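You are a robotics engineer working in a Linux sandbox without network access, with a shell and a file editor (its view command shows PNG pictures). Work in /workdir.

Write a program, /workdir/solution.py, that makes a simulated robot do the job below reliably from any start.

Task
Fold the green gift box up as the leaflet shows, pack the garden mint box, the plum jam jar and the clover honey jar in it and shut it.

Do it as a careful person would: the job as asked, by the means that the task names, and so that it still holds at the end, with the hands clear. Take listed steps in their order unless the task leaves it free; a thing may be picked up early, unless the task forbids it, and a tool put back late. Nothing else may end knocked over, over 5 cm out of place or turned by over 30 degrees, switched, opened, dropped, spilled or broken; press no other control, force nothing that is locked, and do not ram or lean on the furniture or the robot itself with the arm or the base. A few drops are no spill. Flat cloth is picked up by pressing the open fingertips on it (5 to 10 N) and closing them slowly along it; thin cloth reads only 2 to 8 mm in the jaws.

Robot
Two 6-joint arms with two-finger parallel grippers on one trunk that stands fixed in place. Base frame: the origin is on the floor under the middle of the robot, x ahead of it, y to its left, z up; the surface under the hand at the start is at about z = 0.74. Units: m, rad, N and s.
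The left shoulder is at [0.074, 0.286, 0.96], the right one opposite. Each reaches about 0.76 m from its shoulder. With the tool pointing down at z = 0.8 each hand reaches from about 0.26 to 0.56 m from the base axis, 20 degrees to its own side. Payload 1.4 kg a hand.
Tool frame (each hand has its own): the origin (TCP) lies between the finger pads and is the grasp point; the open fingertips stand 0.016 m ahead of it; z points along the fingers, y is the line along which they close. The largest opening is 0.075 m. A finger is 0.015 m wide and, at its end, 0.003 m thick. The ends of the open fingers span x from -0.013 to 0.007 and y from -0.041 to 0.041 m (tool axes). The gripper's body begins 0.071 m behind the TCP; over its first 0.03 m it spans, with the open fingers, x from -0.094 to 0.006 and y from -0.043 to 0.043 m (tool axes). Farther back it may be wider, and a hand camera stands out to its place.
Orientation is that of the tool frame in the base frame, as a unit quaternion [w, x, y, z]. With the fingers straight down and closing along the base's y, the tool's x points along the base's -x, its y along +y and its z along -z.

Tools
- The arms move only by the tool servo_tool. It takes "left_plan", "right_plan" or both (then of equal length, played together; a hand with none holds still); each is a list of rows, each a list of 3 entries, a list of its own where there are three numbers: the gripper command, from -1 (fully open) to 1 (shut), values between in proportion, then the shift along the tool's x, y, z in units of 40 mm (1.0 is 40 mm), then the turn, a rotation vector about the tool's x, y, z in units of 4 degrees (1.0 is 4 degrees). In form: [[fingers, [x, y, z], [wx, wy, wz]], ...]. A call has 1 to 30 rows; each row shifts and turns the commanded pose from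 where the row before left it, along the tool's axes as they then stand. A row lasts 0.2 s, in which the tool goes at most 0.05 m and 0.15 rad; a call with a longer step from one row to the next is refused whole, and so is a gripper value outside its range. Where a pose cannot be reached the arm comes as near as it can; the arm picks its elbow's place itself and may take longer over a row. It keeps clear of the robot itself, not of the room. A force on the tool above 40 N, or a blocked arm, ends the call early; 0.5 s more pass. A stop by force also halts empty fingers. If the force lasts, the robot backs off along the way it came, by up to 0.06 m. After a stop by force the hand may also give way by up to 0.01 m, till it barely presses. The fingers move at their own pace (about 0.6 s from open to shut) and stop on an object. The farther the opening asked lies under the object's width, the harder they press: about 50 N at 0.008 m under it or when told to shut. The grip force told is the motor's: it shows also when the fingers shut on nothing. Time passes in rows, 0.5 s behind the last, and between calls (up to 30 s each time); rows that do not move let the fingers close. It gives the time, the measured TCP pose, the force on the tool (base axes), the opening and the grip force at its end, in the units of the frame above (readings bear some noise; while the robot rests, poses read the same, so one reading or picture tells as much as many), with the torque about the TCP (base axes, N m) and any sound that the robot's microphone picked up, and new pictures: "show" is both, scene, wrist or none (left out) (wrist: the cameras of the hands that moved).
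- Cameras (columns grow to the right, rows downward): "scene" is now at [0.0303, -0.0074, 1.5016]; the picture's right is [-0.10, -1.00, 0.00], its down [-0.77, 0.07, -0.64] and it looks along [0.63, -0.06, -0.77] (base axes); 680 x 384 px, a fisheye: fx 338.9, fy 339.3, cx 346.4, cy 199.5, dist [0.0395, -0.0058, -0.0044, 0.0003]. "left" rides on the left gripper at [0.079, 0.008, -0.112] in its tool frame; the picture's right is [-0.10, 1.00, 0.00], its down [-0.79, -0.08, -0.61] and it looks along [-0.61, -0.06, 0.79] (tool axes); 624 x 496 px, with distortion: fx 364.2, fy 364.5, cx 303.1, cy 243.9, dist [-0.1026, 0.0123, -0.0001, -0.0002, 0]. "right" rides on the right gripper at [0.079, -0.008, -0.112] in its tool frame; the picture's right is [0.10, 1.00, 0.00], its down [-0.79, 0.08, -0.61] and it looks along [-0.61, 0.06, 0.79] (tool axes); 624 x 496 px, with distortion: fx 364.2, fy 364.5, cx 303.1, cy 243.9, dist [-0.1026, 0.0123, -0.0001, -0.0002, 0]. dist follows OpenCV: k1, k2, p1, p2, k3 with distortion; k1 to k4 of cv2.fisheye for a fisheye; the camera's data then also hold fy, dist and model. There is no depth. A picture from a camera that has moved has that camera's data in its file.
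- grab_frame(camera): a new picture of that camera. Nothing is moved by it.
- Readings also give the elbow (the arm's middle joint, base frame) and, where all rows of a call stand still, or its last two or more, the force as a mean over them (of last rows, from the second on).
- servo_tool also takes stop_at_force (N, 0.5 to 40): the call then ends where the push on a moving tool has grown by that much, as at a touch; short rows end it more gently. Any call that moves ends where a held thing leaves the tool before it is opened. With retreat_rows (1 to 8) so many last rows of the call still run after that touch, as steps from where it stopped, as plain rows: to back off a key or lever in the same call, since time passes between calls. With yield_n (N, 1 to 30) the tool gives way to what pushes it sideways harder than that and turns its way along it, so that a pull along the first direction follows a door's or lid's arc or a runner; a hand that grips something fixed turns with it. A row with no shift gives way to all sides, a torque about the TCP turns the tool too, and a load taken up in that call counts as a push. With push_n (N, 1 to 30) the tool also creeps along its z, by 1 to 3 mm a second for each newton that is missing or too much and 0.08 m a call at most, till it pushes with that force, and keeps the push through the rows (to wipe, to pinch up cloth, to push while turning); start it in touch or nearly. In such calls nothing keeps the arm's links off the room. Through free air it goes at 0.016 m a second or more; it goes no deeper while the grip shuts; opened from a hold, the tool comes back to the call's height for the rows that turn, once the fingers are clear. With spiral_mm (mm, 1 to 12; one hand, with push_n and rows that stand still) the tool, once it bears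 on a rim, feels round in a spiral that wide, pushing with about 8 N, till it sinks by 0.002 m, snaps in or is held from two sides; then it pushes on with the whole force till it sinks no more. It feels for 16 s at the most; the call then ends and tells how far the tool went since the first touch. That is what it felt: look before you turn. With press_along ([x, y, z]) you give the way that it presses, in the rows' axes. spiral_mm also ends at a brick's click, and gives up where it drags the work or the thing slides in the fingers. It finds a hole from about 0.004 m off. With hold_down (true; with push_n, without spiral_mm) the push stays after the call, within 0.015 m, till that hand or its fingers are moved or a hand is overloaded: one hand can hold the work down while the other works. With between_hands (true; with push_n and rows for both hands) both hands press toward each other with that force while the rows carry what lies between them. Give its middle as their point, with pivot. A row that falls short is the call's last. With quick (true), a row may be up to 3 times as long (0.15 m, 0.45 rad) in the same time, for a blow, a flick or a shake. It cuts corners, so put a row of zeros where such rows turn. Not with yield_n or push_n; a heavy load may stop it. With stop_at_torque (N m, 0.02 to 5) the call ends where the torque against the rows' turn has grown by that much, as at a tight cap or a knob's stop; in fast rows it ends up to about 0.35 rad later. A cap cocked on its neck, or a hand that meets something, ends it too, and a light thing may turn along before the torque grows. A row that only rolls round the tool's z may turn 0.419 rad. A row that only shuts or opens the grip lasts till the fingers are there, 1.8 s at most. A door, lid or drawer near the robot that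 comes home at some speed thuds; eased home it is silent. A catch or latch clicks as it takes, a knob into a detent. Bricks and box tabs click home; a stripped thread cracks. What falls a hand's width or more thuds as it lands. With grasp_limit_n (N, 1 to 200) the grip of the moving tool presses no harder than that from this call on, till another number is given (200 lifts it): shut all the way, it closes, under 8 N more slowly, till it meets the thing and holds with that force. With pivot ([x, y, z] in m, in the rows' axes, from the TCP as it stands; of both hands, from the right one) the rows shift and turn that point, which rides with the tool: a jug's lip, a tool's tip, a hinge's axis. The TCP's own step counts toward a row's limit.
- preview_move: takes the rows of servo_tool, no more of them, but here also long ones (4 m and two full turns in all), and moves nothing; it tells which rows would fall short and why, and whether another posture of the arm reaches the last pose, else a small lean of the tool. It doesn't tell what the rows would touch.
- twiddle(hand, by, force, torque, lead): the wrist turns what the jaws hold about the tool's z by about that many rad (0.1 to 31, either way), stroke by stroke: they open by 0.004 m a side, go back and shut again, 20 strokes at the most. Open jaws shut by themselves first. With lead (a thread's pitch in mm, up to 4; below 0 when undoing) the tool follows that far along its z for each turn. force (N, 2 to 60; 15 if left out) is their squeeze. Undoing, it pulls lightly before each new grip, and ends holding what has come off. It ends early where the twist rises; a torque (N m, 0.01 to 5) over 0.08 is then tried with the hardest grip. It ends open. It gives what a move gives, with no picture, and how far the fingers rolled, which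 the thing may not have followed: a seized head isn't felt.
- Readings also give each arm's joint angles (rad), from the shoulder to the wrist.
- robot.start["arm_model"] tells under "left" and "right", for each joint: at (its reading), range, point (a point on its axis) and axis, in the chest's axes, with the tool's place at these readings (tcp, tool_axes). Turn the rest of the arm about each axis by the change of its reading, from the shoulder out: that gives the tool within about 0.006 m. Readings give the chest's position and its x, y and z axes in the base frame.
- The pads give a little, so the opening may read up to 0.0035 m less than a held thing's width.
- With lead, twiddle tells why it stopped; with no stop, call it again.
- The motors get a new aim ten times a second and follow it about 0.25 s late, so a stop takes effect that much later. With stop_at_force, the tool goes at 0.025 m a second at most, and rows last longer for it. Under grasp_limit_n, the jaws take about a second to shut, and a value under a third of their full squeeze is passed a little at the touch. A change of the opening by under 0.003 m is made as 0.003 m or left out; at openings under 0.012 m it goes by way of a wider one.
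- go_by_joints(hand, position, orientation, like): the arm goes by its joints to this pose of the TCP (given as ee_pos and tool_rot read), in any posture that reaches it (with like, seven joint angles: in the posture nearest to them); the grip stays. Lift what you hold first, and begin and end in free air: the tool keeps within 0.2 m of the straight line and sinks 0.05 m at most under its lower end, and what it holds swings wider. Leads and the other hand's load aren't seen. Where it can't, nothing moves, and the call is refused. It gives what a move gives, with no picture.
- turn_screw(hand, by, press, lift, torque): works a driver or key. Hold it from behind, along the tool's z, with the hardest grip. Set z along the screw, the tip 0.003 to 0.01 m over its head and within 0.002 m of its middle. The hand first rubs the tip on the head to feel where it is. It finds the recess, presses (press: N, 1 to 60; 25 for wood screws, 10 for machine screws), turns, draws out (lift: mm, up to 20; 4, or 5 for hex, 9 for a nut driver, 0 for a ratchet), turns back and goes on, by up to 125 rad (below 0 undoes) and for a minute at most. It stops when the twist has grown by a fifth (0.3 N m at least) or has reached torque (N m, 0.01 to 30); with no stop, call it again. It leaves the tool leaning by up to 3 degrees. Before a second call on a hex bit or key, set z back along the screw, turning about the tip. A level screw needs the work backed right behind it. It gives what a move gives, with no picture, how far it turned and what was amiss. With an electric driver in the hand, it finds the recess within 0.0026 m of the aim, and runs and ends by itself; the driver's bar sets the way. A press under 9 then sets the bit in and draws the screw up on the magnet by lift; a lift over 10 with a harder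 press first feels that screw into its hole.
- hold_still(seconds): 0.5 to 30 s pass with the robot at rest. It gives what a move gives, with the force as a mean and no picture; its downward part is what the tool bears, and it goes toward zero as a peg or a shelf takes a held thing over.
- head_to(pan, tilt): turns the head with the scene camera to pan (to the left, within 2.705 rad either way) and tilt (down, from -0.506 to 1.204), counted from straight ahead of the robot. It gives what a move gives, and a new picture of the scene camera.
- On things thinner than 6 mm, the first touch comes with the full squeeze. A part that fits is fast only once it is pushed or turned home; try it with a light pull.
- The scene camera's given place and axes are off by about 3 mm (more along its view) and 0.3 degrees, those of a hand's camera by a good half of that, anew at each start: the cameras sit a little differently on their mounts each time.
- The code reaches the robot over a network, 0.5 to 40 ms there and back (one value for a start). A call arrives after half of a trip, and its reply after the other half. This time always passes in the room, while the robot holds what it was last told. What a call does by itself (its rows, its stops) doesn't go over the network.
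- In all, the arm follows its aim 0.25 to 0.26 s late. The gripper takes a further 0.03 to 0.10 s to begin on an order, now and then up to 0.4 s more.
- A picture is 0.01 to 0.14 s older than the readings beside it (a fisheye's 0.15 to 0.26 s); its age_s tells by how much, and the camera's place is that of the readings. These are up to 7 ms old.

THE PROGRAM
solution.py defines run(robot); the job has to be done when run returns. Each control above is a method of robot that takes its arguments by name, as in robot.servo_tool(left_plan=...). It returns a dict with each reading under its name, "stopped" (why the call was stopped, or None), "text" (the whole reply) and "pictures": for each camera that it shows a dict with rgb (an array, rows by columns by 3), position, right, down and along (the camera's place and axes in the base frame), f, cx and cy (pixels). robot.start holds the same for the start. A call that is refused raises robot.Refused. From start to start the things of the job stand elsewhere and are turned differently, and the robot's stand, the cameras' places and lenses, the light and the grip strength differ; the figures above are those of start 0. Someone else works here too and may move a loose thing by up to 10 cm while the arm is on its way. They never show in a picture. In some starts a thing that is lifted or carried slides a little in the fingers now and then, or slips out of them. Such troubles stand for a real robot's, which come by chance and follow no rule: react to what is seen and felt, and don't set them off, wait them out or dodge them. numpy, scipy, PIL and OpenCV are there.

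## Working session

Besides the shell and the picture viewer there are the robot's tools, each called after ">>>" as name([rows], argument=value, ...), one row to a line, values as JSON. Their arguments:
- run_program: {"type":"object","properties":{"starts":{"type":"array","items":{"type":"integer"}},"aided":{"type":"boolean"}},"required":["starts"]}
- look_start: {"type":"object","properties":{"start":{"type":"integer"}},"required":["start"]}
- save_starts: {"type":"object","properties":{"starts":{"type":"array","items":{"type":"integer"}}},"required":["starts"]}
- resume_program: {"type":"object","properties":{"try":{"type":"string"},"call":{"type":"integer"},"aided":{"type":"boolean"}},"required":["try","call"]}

Start 0 reads:
time_s: 0.0
left_ee_pos: [0.2737, 0.0392, 0.9718]
left_tool_rot: [0.01, 0.005, 1.0, -0.003]
left_wrist_force: [-0.7, 0.2, -0.5]
left_torque: [0.02, 0.02, 0.01]
left_width: 0.0749
left_gripper_force: 0.1
left_joint angles: [0.796, 0.349, 0.0, 1.442, 1.332, 1.58, 0.785]
left_elbow: [0.1369, 0.221, 1.2081]
right_ee_pos: [0.3371, -0.2047, 0.9503]
right_tool_rot: [0.003, -0.005, 1.0, 0.008]
right_wrist_force: [-0.1, 0.4, -0.3]
right_torque: [0.02, 0.06, -0.01]
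right_width: 0.0749
right_gripper_force: 0.0
right_joint angles: [0.283, 0.237, 0.0, 1.676, 1.218, 1.557, 0.274]
right_elbow: [0.1392, -0.2769, 1.2169]
chest position: [-0.0001, 0.0001, 0.9601]
chest axes: [[1.0, 0.0, 0.0], [0.0, 1.0, 0.0], [0.0, 0.0, 1.0]]
head pan, tilt: [-0.096, 0.88]
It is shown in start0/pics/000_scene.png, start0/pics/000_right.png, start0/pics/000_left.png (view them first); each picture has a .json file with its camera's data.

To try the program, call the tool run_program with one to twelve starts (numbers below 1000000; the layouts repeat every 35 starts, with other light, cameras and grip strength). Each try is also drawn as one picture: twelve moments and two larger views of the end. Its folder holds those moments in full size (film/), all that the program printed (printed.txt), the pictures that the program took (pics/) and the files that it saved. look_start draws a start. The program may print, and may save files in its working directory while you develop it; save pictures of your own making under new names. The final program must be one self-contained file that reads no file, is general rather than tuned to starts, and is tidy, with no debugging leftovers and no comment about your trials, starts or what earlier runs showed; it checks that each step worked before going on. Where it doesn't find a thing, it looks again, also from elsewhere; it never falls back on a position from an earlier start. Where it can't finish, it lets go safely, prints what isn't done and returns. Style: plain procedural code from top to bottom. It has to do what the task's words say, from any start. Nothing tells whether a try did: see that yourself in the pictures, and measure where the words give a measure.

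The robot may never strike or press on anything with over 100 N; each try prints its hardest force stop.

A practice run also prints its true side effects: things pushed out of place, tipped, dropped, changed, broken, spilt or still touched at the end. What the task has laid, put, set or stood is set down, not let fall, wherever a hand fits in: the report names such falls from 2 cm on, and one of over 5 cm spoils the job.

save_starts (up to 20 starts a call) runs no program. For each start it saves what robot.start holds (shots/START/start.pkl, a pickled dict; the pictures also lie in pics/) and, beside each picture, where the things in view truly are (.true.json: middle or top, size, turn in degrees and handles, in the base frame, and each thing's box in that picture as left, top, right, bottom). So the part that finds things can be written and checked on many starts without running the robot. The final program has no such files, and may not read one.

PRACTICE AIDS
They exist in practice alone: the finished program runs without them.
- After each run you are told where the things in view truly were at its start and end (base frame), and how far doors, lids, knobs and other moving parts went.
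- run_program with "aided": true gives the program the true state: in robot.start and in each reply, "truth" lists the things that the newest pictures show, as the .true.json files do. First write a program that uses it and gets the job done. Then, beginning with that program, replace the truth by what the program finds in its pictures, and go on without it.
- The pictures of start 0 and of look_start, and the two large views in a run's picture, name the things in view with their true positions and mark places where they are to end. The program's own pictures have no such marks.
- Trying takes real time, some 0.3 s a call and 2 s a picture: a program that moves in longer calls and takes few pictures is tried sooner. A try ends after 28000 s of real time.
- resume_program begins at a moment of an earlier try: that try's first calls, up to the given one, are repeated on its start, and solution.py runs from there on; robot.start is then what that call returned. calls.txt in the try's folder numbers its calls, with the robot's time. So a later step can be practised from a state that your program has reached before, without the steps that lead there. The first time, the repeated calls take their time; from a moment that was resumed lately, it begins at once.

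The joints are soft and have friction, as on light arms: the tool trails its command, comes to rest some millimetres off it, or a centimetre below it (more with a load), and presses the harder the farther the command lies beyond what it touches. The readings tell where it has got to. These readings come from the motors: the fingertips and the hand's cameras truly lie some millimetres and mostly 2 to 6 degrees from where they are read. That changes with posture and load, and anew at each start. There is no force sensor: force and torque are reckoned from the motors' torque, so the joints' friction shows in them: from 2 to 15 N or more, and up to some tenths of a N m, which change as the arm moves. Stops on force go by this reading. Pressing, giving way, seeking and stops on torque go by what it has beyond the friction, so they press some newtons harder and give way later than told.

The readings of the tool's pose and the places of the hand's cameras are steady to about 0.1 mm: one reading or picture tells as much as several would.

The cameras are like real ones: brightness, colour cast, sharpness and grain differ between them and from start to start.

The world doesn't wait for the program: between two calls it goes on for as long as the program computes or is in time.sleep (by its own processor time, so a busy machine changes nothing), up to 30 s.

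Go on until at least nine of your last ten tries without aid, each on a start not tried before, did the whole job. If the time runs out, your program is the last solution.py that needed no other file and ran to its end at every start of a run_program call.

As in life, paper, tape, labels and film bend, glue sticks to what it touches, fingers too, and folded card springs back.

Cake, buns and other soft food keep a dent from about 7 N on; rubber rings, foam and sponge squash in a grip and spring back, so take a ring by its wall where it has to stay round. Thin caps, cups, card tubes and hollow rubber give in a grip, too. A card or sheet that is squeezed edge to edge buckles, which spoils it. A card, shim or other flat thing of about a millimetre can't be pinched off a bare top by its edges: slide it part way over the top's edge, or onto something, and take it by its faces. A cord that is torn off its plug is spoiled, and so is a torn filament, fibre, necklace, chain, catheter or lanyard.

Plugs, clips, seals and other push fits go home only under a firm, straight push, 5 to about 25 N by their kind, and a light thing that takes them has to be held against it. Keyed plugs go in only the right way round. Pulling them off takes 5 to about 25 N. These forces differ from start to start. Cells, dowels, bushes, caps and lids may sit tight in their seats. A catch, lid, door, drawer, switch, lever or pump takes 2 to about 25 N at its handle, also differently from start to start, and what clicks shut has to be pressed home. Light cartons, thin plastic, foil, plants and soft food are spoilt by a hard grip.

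```bash
cd /workdir; ls -laR . | head -50; cat start0/pics/*.json; nproc; free -g; python3 -c "import cv2, scipy, numpy; print(cv2.__version__, scipy.__version__, numpy.__version__)"
```

```text
.:
total 16
drwxr-xr-x  4 agent agent 4096 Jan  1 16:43 .
drwxr-xr-x 22 root  root  4096 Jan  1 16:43 ..
drwxr-xr-x  2 agent agent 4096 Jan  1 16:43 pics
drwxr-xr-x  3 agent agent 4096 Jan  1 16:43 start0

./pics:
total 8
drwxr-xr-x 2 agent agent 4096 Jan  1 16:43 .
drwxr-xr-x 4 agent agent 4096 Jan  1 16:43 ..

./start0:
total 12
drwxr-xr-x 3 agent agent 4096 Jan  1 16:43 .
drwxr-xr-x 4 agent agent 4096 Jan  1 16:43 ..
drwxr-xr-x 2 agent agent 4096 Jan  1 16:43 pics

./start0/pics:
total 1248
drwxr-xr-x 2 agent agent   4096 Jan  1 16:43 .
drwxr-xr-x 3 agent agent   4096 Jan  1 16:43 ..
-rw-r--r-- 1 agent agent    279 Jan  1  1970 000_left.json
-rw-r--r-- 1 agent agent 417487 Jan  1  1970 000_left.png
-rw-r--r-- 1 agent agent    279 Jan  1  1970 000_right.json
-rw-r--r-- 1 agent agent 422925 Jan  1  1970 000_right.png
-rw-r--r-- 1 agent agent    276 Jan  1  1970 000_scene.json
-rw-r--r-- 1 agent agent 410284 Jan  1  1970 000_scene.png
{"position": [0.1924, 0.0481, 1.0819], "right": [0.1082, 0.9942, -0.0031], "down": [0.775, -0.0823, 0.6267], "along": [0.6227, -0.0702, -0.7793], "f": 364.2, "cx": 303.1, "cy": 243.9, "fy": 364.5, "dist": [-0.1026, 0.0123, -0.0001, -0.0002, 0], "model": "radial", "age_s": 0.112}{"position": [0.2583, -0.2153, 1.0623], "right": [-0.1072, 0.9941, 0.0166], "down": [0.7837, 0.0743, 0.6166], "along": [0.6118, 0.0791, -0.7871], "f": 364.2, "cx": 303.1, "cy": 243.9, "fy": 364.5, "dist": [-0.1026, 0.0123, -0.0001, -0.0002, 0], "model": "radial", "age_s": 0.121}{"position": [0.0303, -0.0074, 1.5016], "right": [-0.0961, -0.9954, 0.0], "down": [-0.7667, 0.074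, -0.6377], "along": [0.6348, -0.0613, -0.7703], "f": 338.9, "cx": 346.4, "cy": 199.5, "fy": 339.3, "dist": [0.0395, -0.0058, -0.0044, 0.0003], "model": "fisheye", "age_s": 0.189}2
               total        used        free      shared  buff/cache   available
Mem:               3           0           3           0           0           3
Swap:              0           0           0
4.12.0 1.16.1 2.3.5
```

View /workdir/start0/pics/000_scene.png

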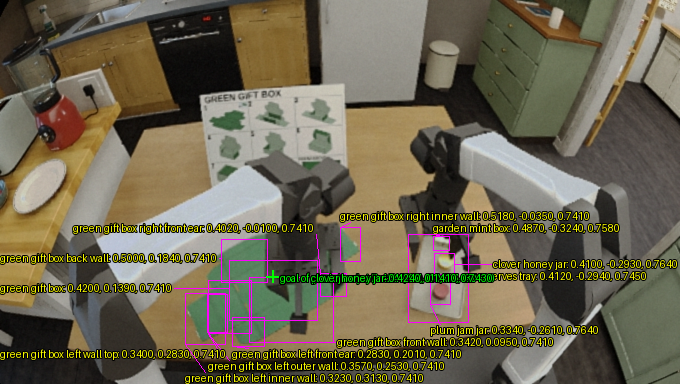

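View /workdir/start0/pics/000_right.png

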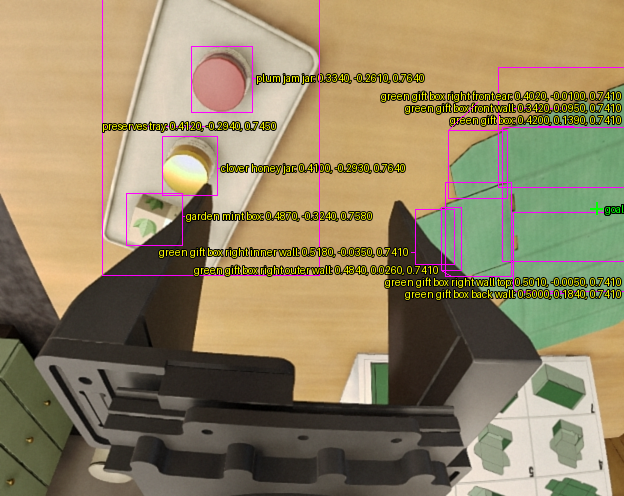

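View /workdir/start0/pics/000_left.png

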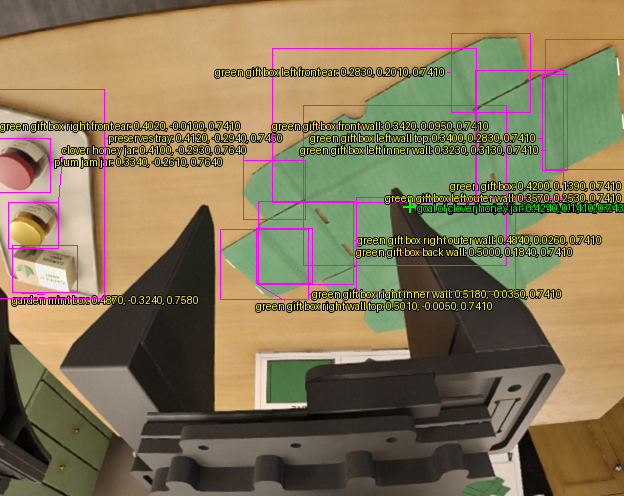

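>>> save_starts(starts=[0,1,2,3,4,5,6,7,8,9,10,11,12,13,14,15,16,17,18,19])

```text
shots/0: start.pkl, pics/000_scene.true.json, pics/000_right.true.json, pics/000_left.true.json
shots/1: start.pkl, pics/000_scene.true.json, pics/000_right.true.json, pics/000_left.true.json
shots/2: start.pkl, pics/000_scene.true.json, pics/000_right.true.json, pics/000_left.true.json
shots/3: start.pkl, pics/000_scene.true.json, pics/000_right.true.json, pics/000_left.true.json
shots/4: start.pkl, pics/000_scene.true.json, pics/000_right.true.json, pics/000_left.true.json
shots/5: start.pkl, pics/000_scene.true.json, pics/000_right.true.json, pics/000_left.true.json
shots/6: start.pkl, pics/000_scene.true.json, pics/000_right.true.json, pics/000_left.true.json
shots/7: start.pkl, pics/000_scene.true.json, pics/000_right.true.json, pics/000_left.true.json
shots/8: start.pkl, pics/000_scene.true.json, pics/000_right.true.json, pics/000_left.true.json
shots/9: start.pkl, pics/000_scene.true.json, pics/000_right.true.json, pics/000_left.true.json
shots/10: start.pkl, pics/000_scene.true.json, pics/000_right.true.json, pics/000_left.true.json
shots/11: start.pkl, pics/000_scene.true.json, pics/000_right.true.json, pics/000_left.true.json
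shots/12: start.pkl, pics/000_scene.true.json, pics/000_right.true.json, pics/000_left.true.json
shots/13: start.pkl, pics/000_scene.true.json, pics/000_right.true.json, pics/000_left.true.json
shots/14: start.pkl, pics/000_scene.true.json, pics/000_right.true.json, pics/000_left.true.json
shots/15: start.pkl, pics/000_scene.true.json, pics/000_right.true.json, pics/000_left.true.json
shots/16: start.pkl, pics/000_scene.true.json, pics/000_right.true.json, pics/000_left.true.json
shots/17: start.pkl, pics/000_scene.true.json, pics/000_right.true.json, pics/000_left.true.json
shots/18: start.pkl, pics/000_scene.true.json, pics/000_right.true.json, pics/000_left.true.json
shots/19: start.pkl, pics/000_scene.true.json, pics/000_right.true.json, pics/000_left.true.json
```

>>> save_starts(starts=[20,21,22,23,24,25,26,27,28,29,30,31,32,33,34])

```text
shots/20: start.pkl, pics/000_scene.true.json, pics/000_right.true.json, pics/000_left.true.json
shots/21: start.pkl, pics/000_scene.true.json, pics/000_right.true.json, pics/000_left.true.json
shots/22: start.pkl, pics/000_scene.true.json, pics/000_right.true.json, pics/000_left.true.json
shots/23: start.pkl, pics/000_scene.true.json, pics/000_right.true.json, pics/000_left.true.json
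shots/24: start.pkl, pics/000_scene.true.json, pics/000_right.true.json, pics/000_left.true.json
shots/25: start.pkl, pics/000_scene.true.json, pics/000_right.true.json, pics/000_left.true.json
shots/26: start.pkl, pics/000_scene.true.json, pics/000_right.true.json, pics/000_left.true.json
shots/27: start.pkl, pics/000_scene.true.json, pics/000_right.true.json, pics/000_left.true.json
shots/28: start.pkl, pics/000_scene.true.json, pics/000_right.true.json, pics/000_left.true.json
shots/29: start.pkl, pics/000_scene.true.json, pics/000_right.true.json, pics/000_left.true.json
shots/30: start.pkl, pics/000_scene.true.json, pics/000_right.true.json, pics/000_left.true.json
shots/31: start.pkl, pics/000_scene.true.json, pics/000_right.true.json, pics/000_left.true.json
shots/32: start.pkl, pics/000_scene.true.json, pics/000_right.true.json, pics/000_left.true.json
shots/33: start.pkl, pics/000_scene.true.json, pics/000_right.true.json, pics/000_left.true.json
shots/34: start.pkl, pics/000_scene.true.json, pics/000_right.true.json, pics/000_left.true.json
```

```bash
cd /workdir; ls -R shots/0; cat shots/0/pics/000_scene.true.json; echo; python3 -c "
import pickle
d=pickle.load(open('shots/0/start.pkl','rb'))
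for k,v in d.items():
    if k=='pictures':
        for c,p in v.items(): print(c,{a:(b if a!='rgb' else b.shape) for a,b in p.items()})
    else: print(k,':',v)
"
```

```text
shots/0:
pics
start.pkl

shots/0/pics:
000_left.json
000_left.png
000_left.true.json
000_right.json
000_right.png
000_right.true.json
000_scene.json
000_scene.png
000_scene.true.json
{"time_s": 0.0, "things": [{"name": "green gift box", "centre": [0.42, 0.139, 0.741], "size": [0.196, 0.118, 0.003], "yaw": -61.0, "tilt": 0, "foot_top_z": [0.74, 0.743], "box": [229, 260, 317, 320]}, {"name": "garden mint box", "centre": [0.487, -0.324, 0.758], "size": [0.07, 0.045, 0.026], "yaw": -112.0, "tilt": 0, "foot_top_z": [0.745, 0.771], "box": [433, 236, 449, 250]}, {"name": "green gift box inside", "top": [0.424, 0.141, 0.743], "size": [0.152, 0.091], "yaw": -61.0}, {"name": "plum jam jar", "centre": [0.334, -0.261, 0.764], "size": [0.043, 0.043, 0.038], "yaw": -112.0, "tilt": 0, "foot_top_z": [0.745, 0.783], "box": [430, 282, 450, 304]}, {"name": "clover honey jar", "centre": [0.41, -0.293, 0.764], "size": [0.043, 0.043, 0.038], "yaw": -112.0, "tilt": 0, "foot_top_z": [0.745, 0.783], "box": [434, 253, 454, 274]}, {"name": "preserves tray", "centre": [0.412, -0.294, 0.745], "size": [0.13, 0.27, 0.011], "yaw": -112.0, "tilt": 0, "foot_top_z": [0.74, 0.751], "box": [408, 234, 468, 322]}, {"name": "green gift box front wall", "centre": [0.342, 0.095, 0.741], "moves": "turns", "axis": [-0.49, 0.87, 0.0], "pivot": [0.369, 0.11, 0.741], "now": 0.0, "shut_open": [90.0, 0.0], "box": [249, 277, 333, 342]}, {"name": "green gift box right front ear", "centre": [0.402, -0.01, 0.741], "handles": [[0.416, -0.026, 0.741]], "moves": "turns", "axis": [-0.87, -0.49, 0.0], "pivot": [0.387, 0.012, 0.741], "now": -0.0, "shut_open":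 [90.0, 0.0], "box": [320, 273, 346, 296]}, {"name": "green gift box left front ear", "centre": [0.283, 0.201, 0.741], "handles": [[0.277, 0.221, 0.741]], "moves": "turns", "axis": [0.87, 0.49, 0.0], "pivot": [0.294, 0.177, 0.741], "now": -0.0, "shut_open": [90.0, 0.0], "box": [232, 317, 264, 346]}, {"name": "green gift box right outer wall", "centre": [0.484, 0.026, 0.741], "moves": "turns", "axis": [-0.87, -0.49, 0.0], "pivot": [0.469, 0.053, 0.741], "now": -0.0, "shut_open": [90.0, 0.0]}, {"name": "green gift box right inner wall", "centre": [0.518, -0.035, 0.741], "handles": [[0.529, -0.055, 0.741]], "moves": "turns", "axis": [-0.87, -0.49, 0.0], "pivot": [0.503, -0.007, 0.741], "now": 0.0, "shut_open": [90.0, 0.0], "box": [340, 227, 360, 261]}, {"name": "green gift box right wall top", "centre": [0.501, -0.005, 0.741], "moves": "turns", "axis": [-0.87, -0.49, 0.0], "pivot": [0.499, -0.002, 0.741], "now": 0.0, "shut_open": [90.0, 0.0]}, {"name": "green gift box left outer wall", "centre": [0.357, 0.253, 0.741], "moves": "turns", "axis": [0.87, 0.49, 0.0], "pivot": [0.372, 0.225, 0.741], "now": -0.0, "shut_open": [90.0, 0.0], "box": [208, 280, 251, 333]}, {"name": "green gift box left wall top", "centre": [0.34, 0.283, 0.741], "moves": "turns", "axis": [0.87, 0.49, 0.0], "pivot": [0.342, 0.28, 0.741], "now": 0.0, "shut_open": [90.0, 0.0], "box": [207, 294, 227, 332]}, {"name": "green gift box back wall", "centre": [0.5, 0.184, 0.741], "moves": "turns", "axis": [0.49, -0.87, 0.0], "pivot": [0.472, 0.168, 0.741], "now": -0.0, "shut_open": [90.0, 0.0], "box": [221, 239, 267, 282]}, {"name": "green gift box left inner wall", "centre": [0.323, 0.313, 0.741], "handles": [[0.312, 0.333, 0.741]], "moves": "turns", "axis": [0.87, 0.49, 0.0], "pivot": [0.338, 0.286, 0.741], "now":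 0.0, "shut_open": [90.0, 0.0], "box": [185, 293, 225, 344]}]}
stopped : None
text : time_s: 0.0
left_ee_pos: [0.2737, 0.0392, 0.9718]
left_tool_rot: [0.01, 0.005, 1.0, -0.003]
left_wrist_force: [-0.7, 0.2, -0.5]
left_torque: [0.02, 0.02, 0.01]
left_width: 0.0749
left_gripper_force: 0.1
left_joint angles: [0.796, 0.349, 0.0, 1.442, 1.332, 1.58, 0.785]
left_elbow: [0.1369, 0.221, 1.2081]
right_ee_pos: [0.3371, -0.2047, 0.9503]
right_tool_rot: [0.003, -0.005, 1.0, 0.008]
right_wrist_force: [-0.1, 0.4, -0.3]
right_torque: [0.02, 0.06, -0.01]
right_width: 0.0749
right_gripper_force: 0.0
right_joint angles: [0.283, 0.237, 0.0, 1.676, 1.218, 1.557, 0.274]
right_elbow: [0.1392, -0.2769, 1.2169]
chest position: [-0.0001, 0.0001, 0.9601]
chest axes: [[1.0, 0.0, 0.0], [0.0, 1.0, 0.0], [0.0, 0.0, 1.0]]
head pan, tilt: [-0.096, 0.88]
time_s : 0.0
left_ee_pos : [0.2737, 0.0392, 0.9718]
left_tool_rot : [0.01, 0.005, 1.0, -0.003]
left_wrist_force : [-0.7, 0.2, -0.5]
left_torque : [0.02, 0.02, 0.01]
left_width : 0.0749
left_gripper_force : 0.1
left_joint angles : [0.796, 0.349, 0.0, 1.442, 1.332, 1.58, 0.785]
left_elbow : [0.1369, 0.221, 1.2081]
right_ee_pos : [0.3371, -0.2047, 0.9503]
right_tool_rot : [0.003, -0.005, 1.0, 0.008]
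right_wrist_force : [-0.1, 0.4, -0.3]
right_torque : [0.02, 0.06, -0.01]
right_width : 0.0749
right_gripper_force : 0.0
right_joint angles : [0.283, 0.237, 0.0, 1.676, 1.218, 1.557, 0.274]
right_elbow : [0.1392, -0.2769, 1.2169]
chest position : [-0.0001, 0.0001, 0.9601]
chest axes : [[1.0, 0.0, 0.0], [0.0, 1.0, 0.0], [0.0, 0.0, 1.0]]
head pan, tilt : [-0.096, 0.88]
scene {'position': array([ 0.0303, -0.0074,  1.5016]), 'right': array([-0.0961, -0.9954,  0.    ]), 'down': array([-0.7667,  0.074 , -0.6377]), 'along': array([ 0.6348, -0.0613, -0.7703]), 'f': 338.9, 'cx': 346.4, 'cy': 199.5, 'fy': 339.3, 'dist': array([ 0.0395, -0.0058, -0.0044,  0.0003]), 'model': 'fisheye', 'age_s': 0.189, 'rgb': (384, 680, 3)}
right {'position': array([ 0.2583, -0.2153,  1.0623]), 'right': array([-0.1072,  0.9941,  0.0166]), 'down': array([0.7837, 0.0743, 0.6166]), 'along': array([ 0.6118,  0.0791, -0.7871]), 'f': 364.2, 'cx': 303.1, 'cy': 243.9, 'fy': 364.5, 'dist': array([-1.026e-01,  1.230e-02, -1.000e-04, -2.000e-04,  0.000e+00]), 'model': 'radial', 'age_s': 0.121, 'rgb': (496, 624, 3)}
left {'position': array([0.1924, 0.0481, 1.0819]), 'right': array([ 0.1082,  0.9942, -0.0031]), 'down': array([ 0.775 , -0.0823,  0.6267]), 'along': array([ 0.6227, -0.0702, -0.7793]), 'f': 364.2, 'cx': 303.1, 'cy': 243.9, 'fy': 364.5, 'dist': array([-1.026e-01,  1.230e-02, -1.000e-04, -2.000e-04,  0.000e+00]), 'model': 'radial', 'age_s': 0.112, 'rgb': (496, 624, 3)}
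arm_model : {'left': {'at': [0.79674, 0.34976, 0.00017, 1.44182, 1.33256, 1.58022, 0.7861], 'range': [[-2.58309, 3.01942], [-1.53589, 2.05949], [0.0, 0.0], [0.03491, 3.05433], [-1.53589, 1.53589], [0.03491, 3.10669], [-2.05949, 2.05949]], 'point': [[0.06, 0.3, -0.0409], [0.074, 0.2857, 0.0], [0.074, 0.2857, 0.0], [0.1372, 0.221, 0.248], [0.3135, 0.0407, 0.2529], [0.3421, 0.0115, 0.1796], [0.3151, 0.0395, 0.1436]], 'axis': [[0.0, 0.0, -1.0], [0.715, 0.6991, 0.0], [0.0, 0.0, 0.0], [0.715, 0.6991, 0.0], [0.715, 0.6991, 0.0], [0.699, -0.7149, 0.0176], [-0.019, 0.0059, 0.9998]], 'slides': [False, False, False, False, False, False, False], 'tcp': [0.2736, 0.0392, 0.0118], 'tool_axes': [[-0.9998, 0.0104, -0.0191], [0.0105, 0.9999, -0.0057], [0.019, -0.0059, -0.9998]]}, 'right': {'at': [0.28292, 0.23719, 0.0, 1.67621, 1.21876, 1.55648, 0.27332], 'range': [[-2.58309, 3.01942], [-1.53589, 2.05949], [0.0, 0.0], [0.03491, 3.05433], [-1.53589, 1.53589], [0.03491, 3.10669], [-2.05949, 2.05949]], 'point': [[0.06, -0.3, -0.0409], [0.0792, -0.2944, 0.0], [0.0792, -0.2944, 0.0], [0.1388, -0.2771, 0.2566], [0.3797, -0.207, 0.2308], [0.4183, -0.1958, 0.1572], [0.3806, -0.2063, 0.1216]], 'axis': [[0.0, 0.0, 1.0], [-0.2791, 0.9603, 0.0], [0.0, 0.0, 0.0], [-0.2791, 0.9603, 0.0], [-0.2791, 0.9603, 0.0], [-0.9602, -0.2791, -0.0095], [0.0051, 0.0163, -0.9999]], 'slides': [False, False, False, False, False, False, False], 'tcp': [0.3372, -0.2046, -0.0097], 'tool_axes': [[-0.9999, -0.0097, -0.0053], [-0.0098, 0.9998, 0.0163], [0.0051, 0.0163, -0.9999]]}}
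```

```bash
cd /workdir; mkdir -p dev; cat > dev/mont.py <<'E'
import pickle, numpy as np, cv2, sys
ims=[]
for s in range(35):
    d=pickle.load(open(f'shots/{s}/start.pkl','rb'))
    im=d['pictures']['scene']['rgb'][:,:,::-1].copy()
    cv2.putText(im,str(s),(10,30),0,1,(0,255,255),2)
    ims.append(im)
ims.append(ims[0]*0)
for k in range(4):
    g=np.vstack([np.hstack(ims[k*9+r*3:k*9+r*3+3]) for r in range(3)])
    cv2.imwrite(f'dev/m{k}.jpg',g)
E
python3 dev/mont.py
python3 - <<'E'
import json,pickle
for s in range(35):
    th={}
    for c in ['scene','left','right']:
        for t in json.load(open(f'shots/{s}/pics/000_{c}.true.json'))['things']: th[t['name']]=t
    d=pickle.load(open(f'shots/{s}/start.pkl','rb'))
    print(s,[ (n.replace('green gift ',''),t['centre'],t['size'],t['yaw']) for n,t in th.items() if 'size' in t and 'centre' in t and ('gift' in n or 'tray' in n)], len(th), d['chest position'])
E
```

```text
0 [('box', [0.42, 0.139, 0.741], [0.196, 0.118, 0.003], -61.0), ('preserves tray', [0.412, -0.294, 0.745], [0.13, 0.27, 0.011], -112.0)] 16 [-0.0001, 0.0001, 0.9601]
1 [('box', [0.317, 0.13, 0.741], [0.196, 0.118, 0.003], -52.0), ('preserves tray', [0.302, -0.298, 0.745], [0.13, 0.27, 0.011], 156.0)] 16 [-0.0, 0.0, 0.96]
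2 [('box', [0.393, 0.149, 0.741], [0.196, 0.118, 0.003], -61.0), ('preserves tray', [0.425, -0.251, 0.745], [0.13, 0.27, 0.011], 177.0)] 16 [-0.0, -0.0001, 0.96]
3 [('box', [0.369, 0.101, 0.741], [0.196, 0.118, 0.003], -59.0), ('preserves tray', [0.449, -0.338, 0.745], [0.13, 0.27, 0.011], 63.0)] 16 [0.0001, 0.0001, 0.9599]
4 [('box', [0.315, 0.091, 0.741], [0.196, 0.118, 0.003], -86.0), ('preserves tray', [0.361, -0.294, 0.745], [0.13, 0.27, 0.011], -49.0)] 16 [0.0001, -0.0002, 0.96]
5 [('box', [0.359, 0.138, 0.741], [0.196, 0.118, 0.003], -82.0), ('preserves tray', [0.43, -0.233, 0.745], [0.13, 0.27, 0.011], 62.0)] 16 [0.0001, -0.0, 0.9599]
6 [('box', [0.434, 0.213, 0.741], [0.196, 0.118, 0.003], -98.0)] 16 [-0.0001, -0.0001, 0.96]
7 [('box', [0.343, 0.3, 0.741], [0.196, 0.118, 0.003], -101.0), ('preserves tray', [0.36, -0.156, 0.745], [0.13, 0.27, 0.011], -172.0)] 16 [0.0001, -0.0001, 0.9599]
8 [('box', [0.39, 0.111, 0.741], [0.196, 0.118, 0.003], -69.0)] 16 [0.0002, 0.0, 0.96]
9 [('box', [0.368, 0.17, 0.741], [0.196, 0.118, 0.003], -68.0), ('preserves tray', [0.35, -0.159, 0.745], [0.13, 0.27, 0.011], 74.0)] 16 [-0.0, -0.0, 0.96]
10 [('box', [0.368, 0.242, 0.741], [0.196, 0.118, 0.003], -123.0)] 16 [-0.0001, 0.0001, 0.9599]
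11 [('box', [0.469, 0.144, 0.741], [0.196, 0.118, 0.003], -67.0)] 16 [0.0001, -0.0002, 0.96]
12 [('box', [0.379, 0.175, 0.741], [0.196, 0.118, 0.003], -124.0), ('preserves tray', [0.353, -0.164, 0.745], [0.13, 0.27, 0.011], 94.0)] 16 [-0.0, 0.0001, 0.96]
13 [('box', [0.395, 0.108, 0.741], [0.196, 0.118, 0.003], -126.0), ('preserves tray', [0.532, -0.306, 0.745], [0.13, 0.27, 0.011], -21.0)] 16 [-0.0, 0.0001, 0.9602]
14 [('box', [0.443, 0.171, 0.741], [0.196, 0.118, 0.003], -108.0)] 16 [-0.0001, -0.0001, 0.96]
15 [('box', [0.328, 0.26, 0.741], [0.196, 0.118, 0.003], -89.0), ('preserves tray', [0.327, -0.123, 0.745], [0.13, 0.27, 0.011], 11.0)] 16 [0.0, -0.0001, 0.9599]
16 [('box', [0.419, 0.084, 0.741], [0.196, 0.118, 0.003], -104.0), ('preserves tray', [0.437, -0.252, 0.745], [0.13, 0.27, 0.011], 115.0)] 16 [0.0002, 0.0001, 0.96]
17 [('box', [0.36, 0.221, 0.741], [0.196, 0.118, 0.003], -83.0)] 16 [0.0, -0.0001, 0.96]
18 [('box', [0.382, 0.179, 0.741], [0.196, 0.118, 0.003], -50.0)] 16 [-0.0001, 0.0001, 0.9597]
19 [('box', [0.43, 0.09, 0.741], [0.196, 0.118, 0.003], -69.0), ('preserves tray', [0.356, -0.345, 0.745], [0.13, 0.27, 0.011], -21.0)] 16 [0.0, 0.0, 0.96]
20 [('box', [0.406, 0.081, 0.741], [0.196, 0.118, 0.003], -40.0), ('preserves tray', [0.389, -0.225, 0.745], [0.13, 0.27, 0.011], -68.0)] 16 [-0.0, -0.0001, 0.9599]
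21 [('box', [0.422, 0.102, 0.741], [0.196, 0.118, 0.003], -49.0), ('preserves tray', [0.496, -0.274, 0.745], [0.13, 0.27, 0.011], -56.0)] 16 [0.0, 0.0001, 0.96]
22 [('box', [0.391, 0.318, 0.741], [0.196, 0.118, 0.003], -124.0), ('preserves tray', [0.341, -0.078, 0.745], [0.13, 0.27, 0.011], 128.0)] 16 [0.0001, 0.0001, 0.96]
23 [('box', [0.443, 0.162, 0.741], [0.196, 0.118, 0.003], -110.0), ('preserves tray', [0.459, -0.201, 0.745], [0.13, 0.27, 0.011], 71.0)] 16 [-0.0003, 0.0, 0.9601]
24 [('box', [0.354, 0.13, 0.741], [0.196, 0.118, 0.003], -102.0)] 16 [-0.0001, -0.0, 0.9601]
25 [('box', [0.469, 0.09, 0.741], [0.196, 0.118, 0.003], -106.0)] 16 [-0.0001, -0.0, 0.9599]
26 [('box', [0.489, 0.353, 0.741], [0.196, 0.118, 0.003], -135.0), ('preserves tray', [0.439, -0.032, 0.745], [0.13, 0.27, 0.011], 56.0)] 16 [-0.0001, 0.0001, 0.96]
27 [('box', [0.443, 0.182, 0.741], [0.196, 0.118, 0.003], -52.0)] 16 [-0.0001, 0.0, 0.9599]
28 [('box', [0.466, 0.299, 0.741], [0.196, 0.118, 0.003], -109.0), ('preserves tray', [0.427, -0.127, 0.745], [0.13, 0.27, 0.011], 167.0)] 16 [0.0, 0.0001, 0.9598]
29 [('box', [0.492, 0.094, 0.741], [0.196, 0.118, 0.003], -66.0), ('preserves tray', [0.47, -0.255, 0.745], [0.13, 0.27, 0.011], -75.0)] 16 [0.0001, 0.0001, 0.9599]
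30 [('box', [0.456, 0.274, 0.741], [0.196, 0.118, 0.003], -108.0)] 16 [-0.0001, -0.0, 0.96]
31 [('box', [0.357, 0.109, 0.741], [0.196, 0.118, 0.003], -76.0), ('preserves tray', [0.482, -0.202, 0.745], [0.13, 0.27, 0.011], 118.0)] 16 [-0.0001, -0.0001, 0.9599]
32 [('box', [0.348, 0.337, 0.741], [0.196, 0.118, 0.003], -153.0)] 16 [-0.0001, 0.0001, 0.9601]
33 [('box', [0.472, 0.288, 0.741], [0.196, 0.118, 0.003], -99.0), ('preserves tray', [0.436, -0.192, 0.745], [0.13, 0.27, 0.011], 94.0)] 16 [0.0, -0.0, 0.9597]
34 [('box', [0.336, 0.217, 0.741], [0.196, 0.118, 0.003], -63.0)] 16 [0.0003, -0.0002, 0.96]
```

View /workdir/dev/m0.jpg

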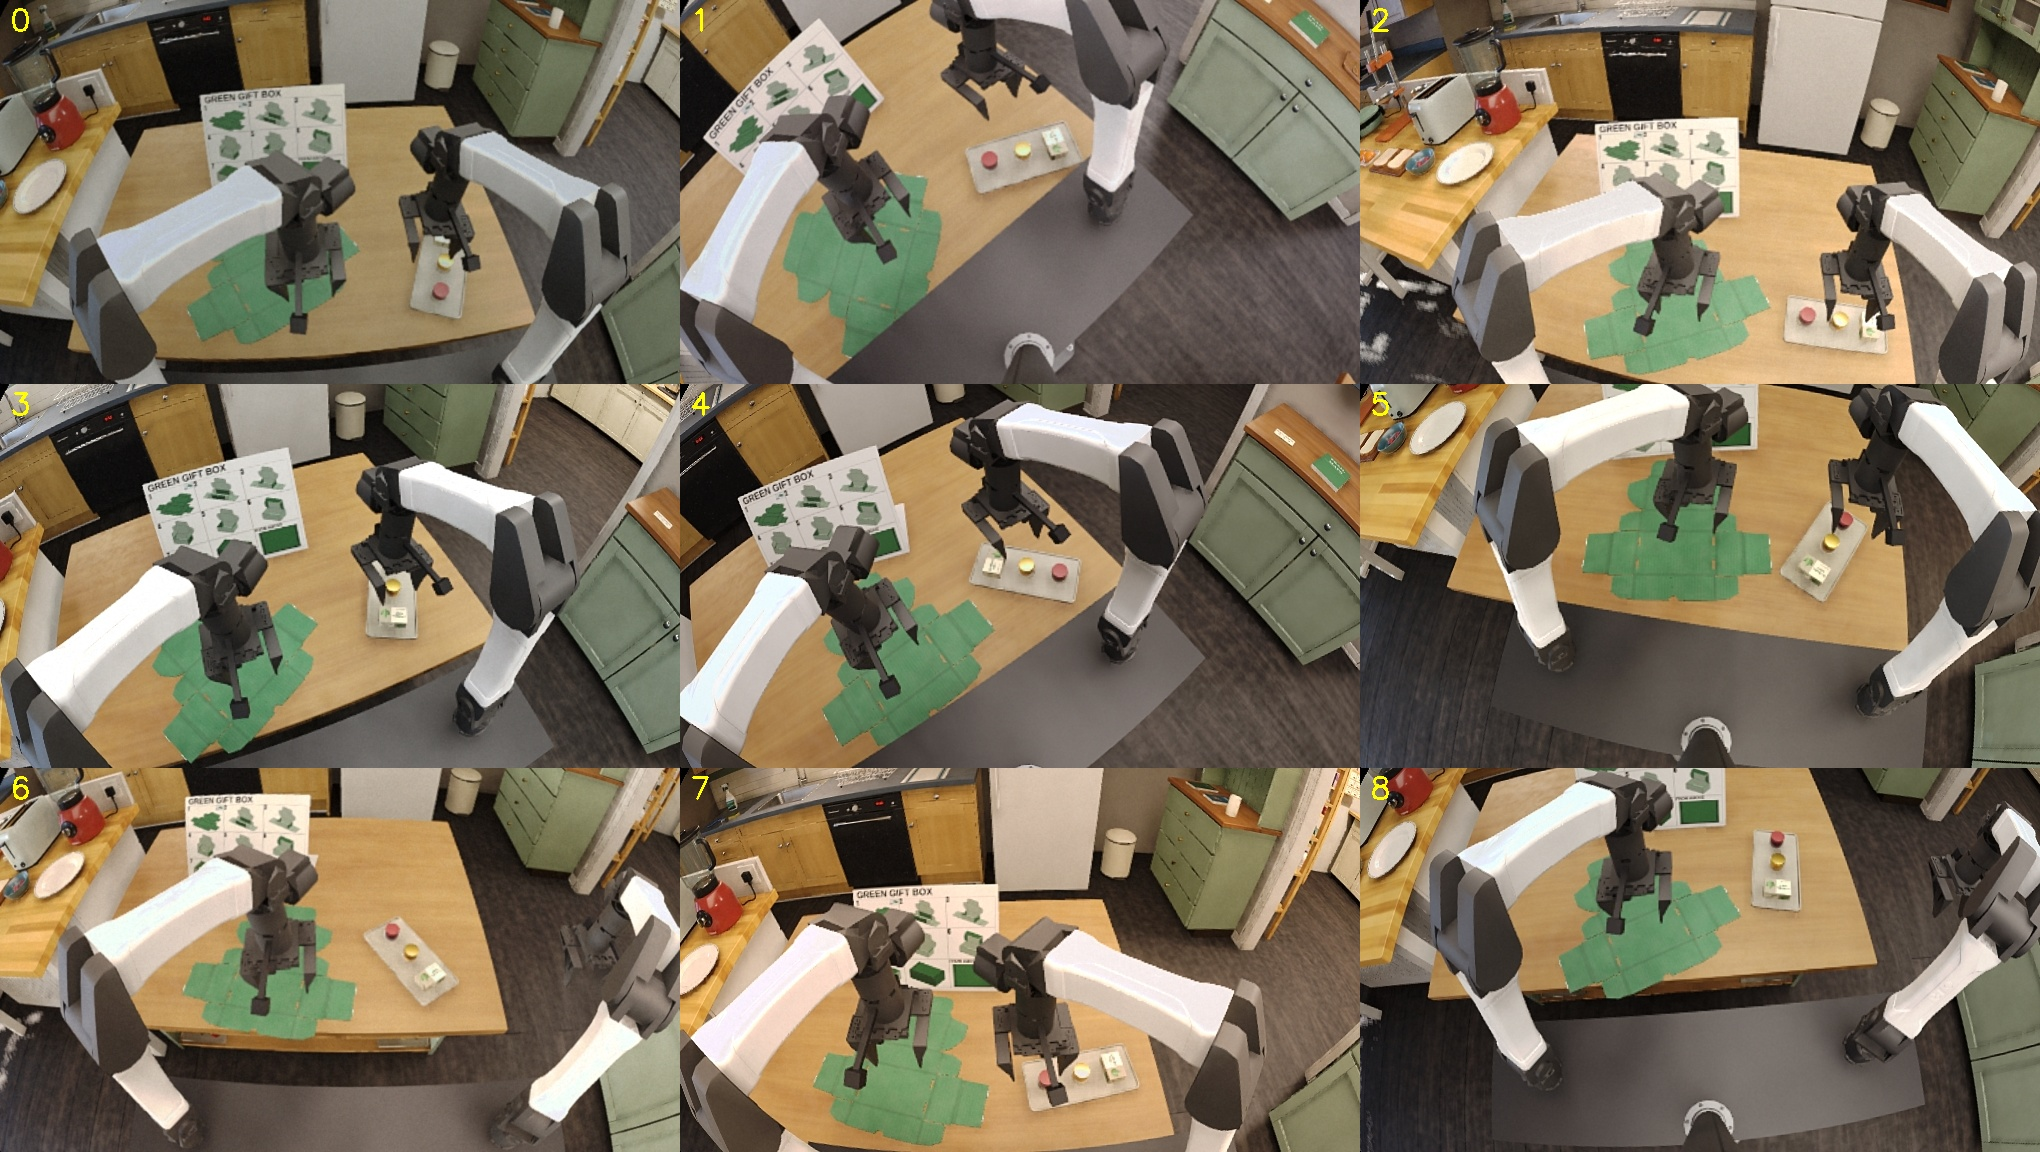

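View /workdir/dev/m3.jpg

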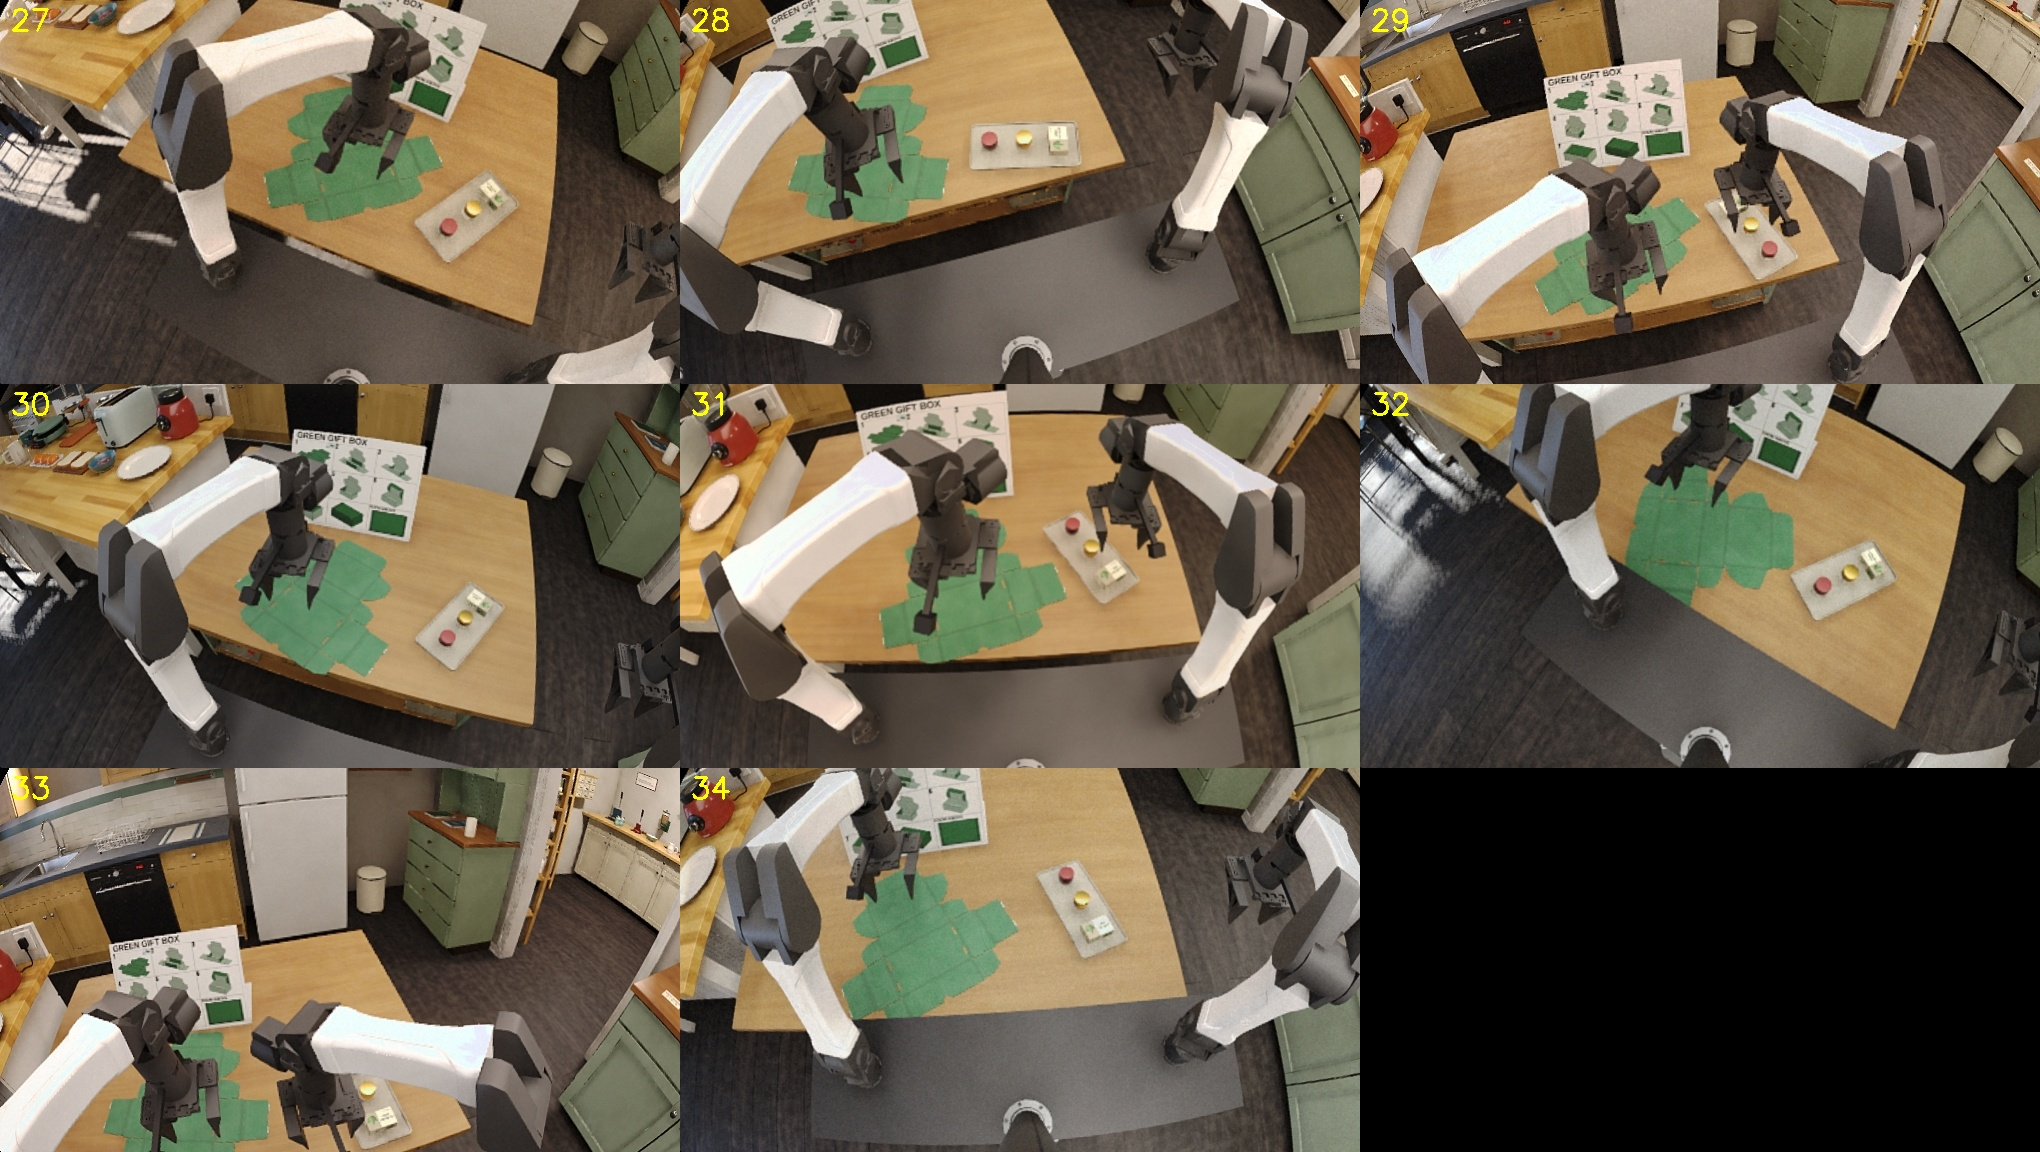

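```bash
cd /workdir; cat > dev/lib0.py <<'E'
import numpy as np, cv2, json, pickle
from scipy.spatial.transform import Rotation as Rot

def quat_R(q):
    return Rot.from_quat([q[1], q[2], q[3], q[0]]).as_matrix()
def R_quat(R):
    q = Rot.from_matrix(R).as_quat()
    return [float(q[3]), float(q[0]), float(q[1]), float(q[2])]
def rot(axis, deg):
    return Rot.from_rotvec(np.radians(deg) * np.array(axis, float) / np.linalg.norm(axis)).as_matrix()
DOWN = np.diag([-1.0, 1.0, -1.0])
E
cat > solution.py <<'E'
import numpy as np, cv2, json, pickle
from scipy.spatial.transform import Rotation as Rot

def quat_R(q):
    return Rot.from_quat([q[1], q[2], q[3], q[0]]).as_matrix()
def R_quat(R):
    q = Rot.from_matrix(R).as_quat()
    return [float(q[3]), float(q[0]), float(q[1]), float(q[2])]
def rot(axis, deg):
    return Rot.from_rotvec(np.radians(deg) * np.array(axis, float) / np.linalg.norm(axis)).as_matrix()
DOWN = np.diag([-1.0, 1.0, -1.0])

def run(robot):
    print([m for m in dir(robot) if not m.startswith('_')])
    def go(h,p,R):
        try:
            r=robot.go_by_joints(hand=h,position=list(p),orientation=R_quat(R))
            print(r['text'])
        except robot.Refused as e:
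            print('refused',e)
    go('right',[0.3,-0.5,1.0],DOWN)
    go('left',[0.3,0.55,1.0],DOWN)
    r=robot.head_to(pan=0.3,tilt=0.95)
    print(r['text'])
    for t in r.get('truth',[]): print(t)
    for p,R in [([0.35,0.2,1.0],DOWN),([0.45,0.2,0.95],DOWN),([0.55,0.15,1.05],rot([0,1,0],-10)@DOWN),([0.62,0.15,1.05],rot([0,1,0],-35)@DOWN),([0.66,0.15,1.05],rot([0,1,0],-45)@DOWN)]:
        go('left',p,R)
        r=robot.grab_frame(camera='left')
        print(r.keys())
        for t in r.get('truth',[]): print(t)
E
```

```text
(no output)
```

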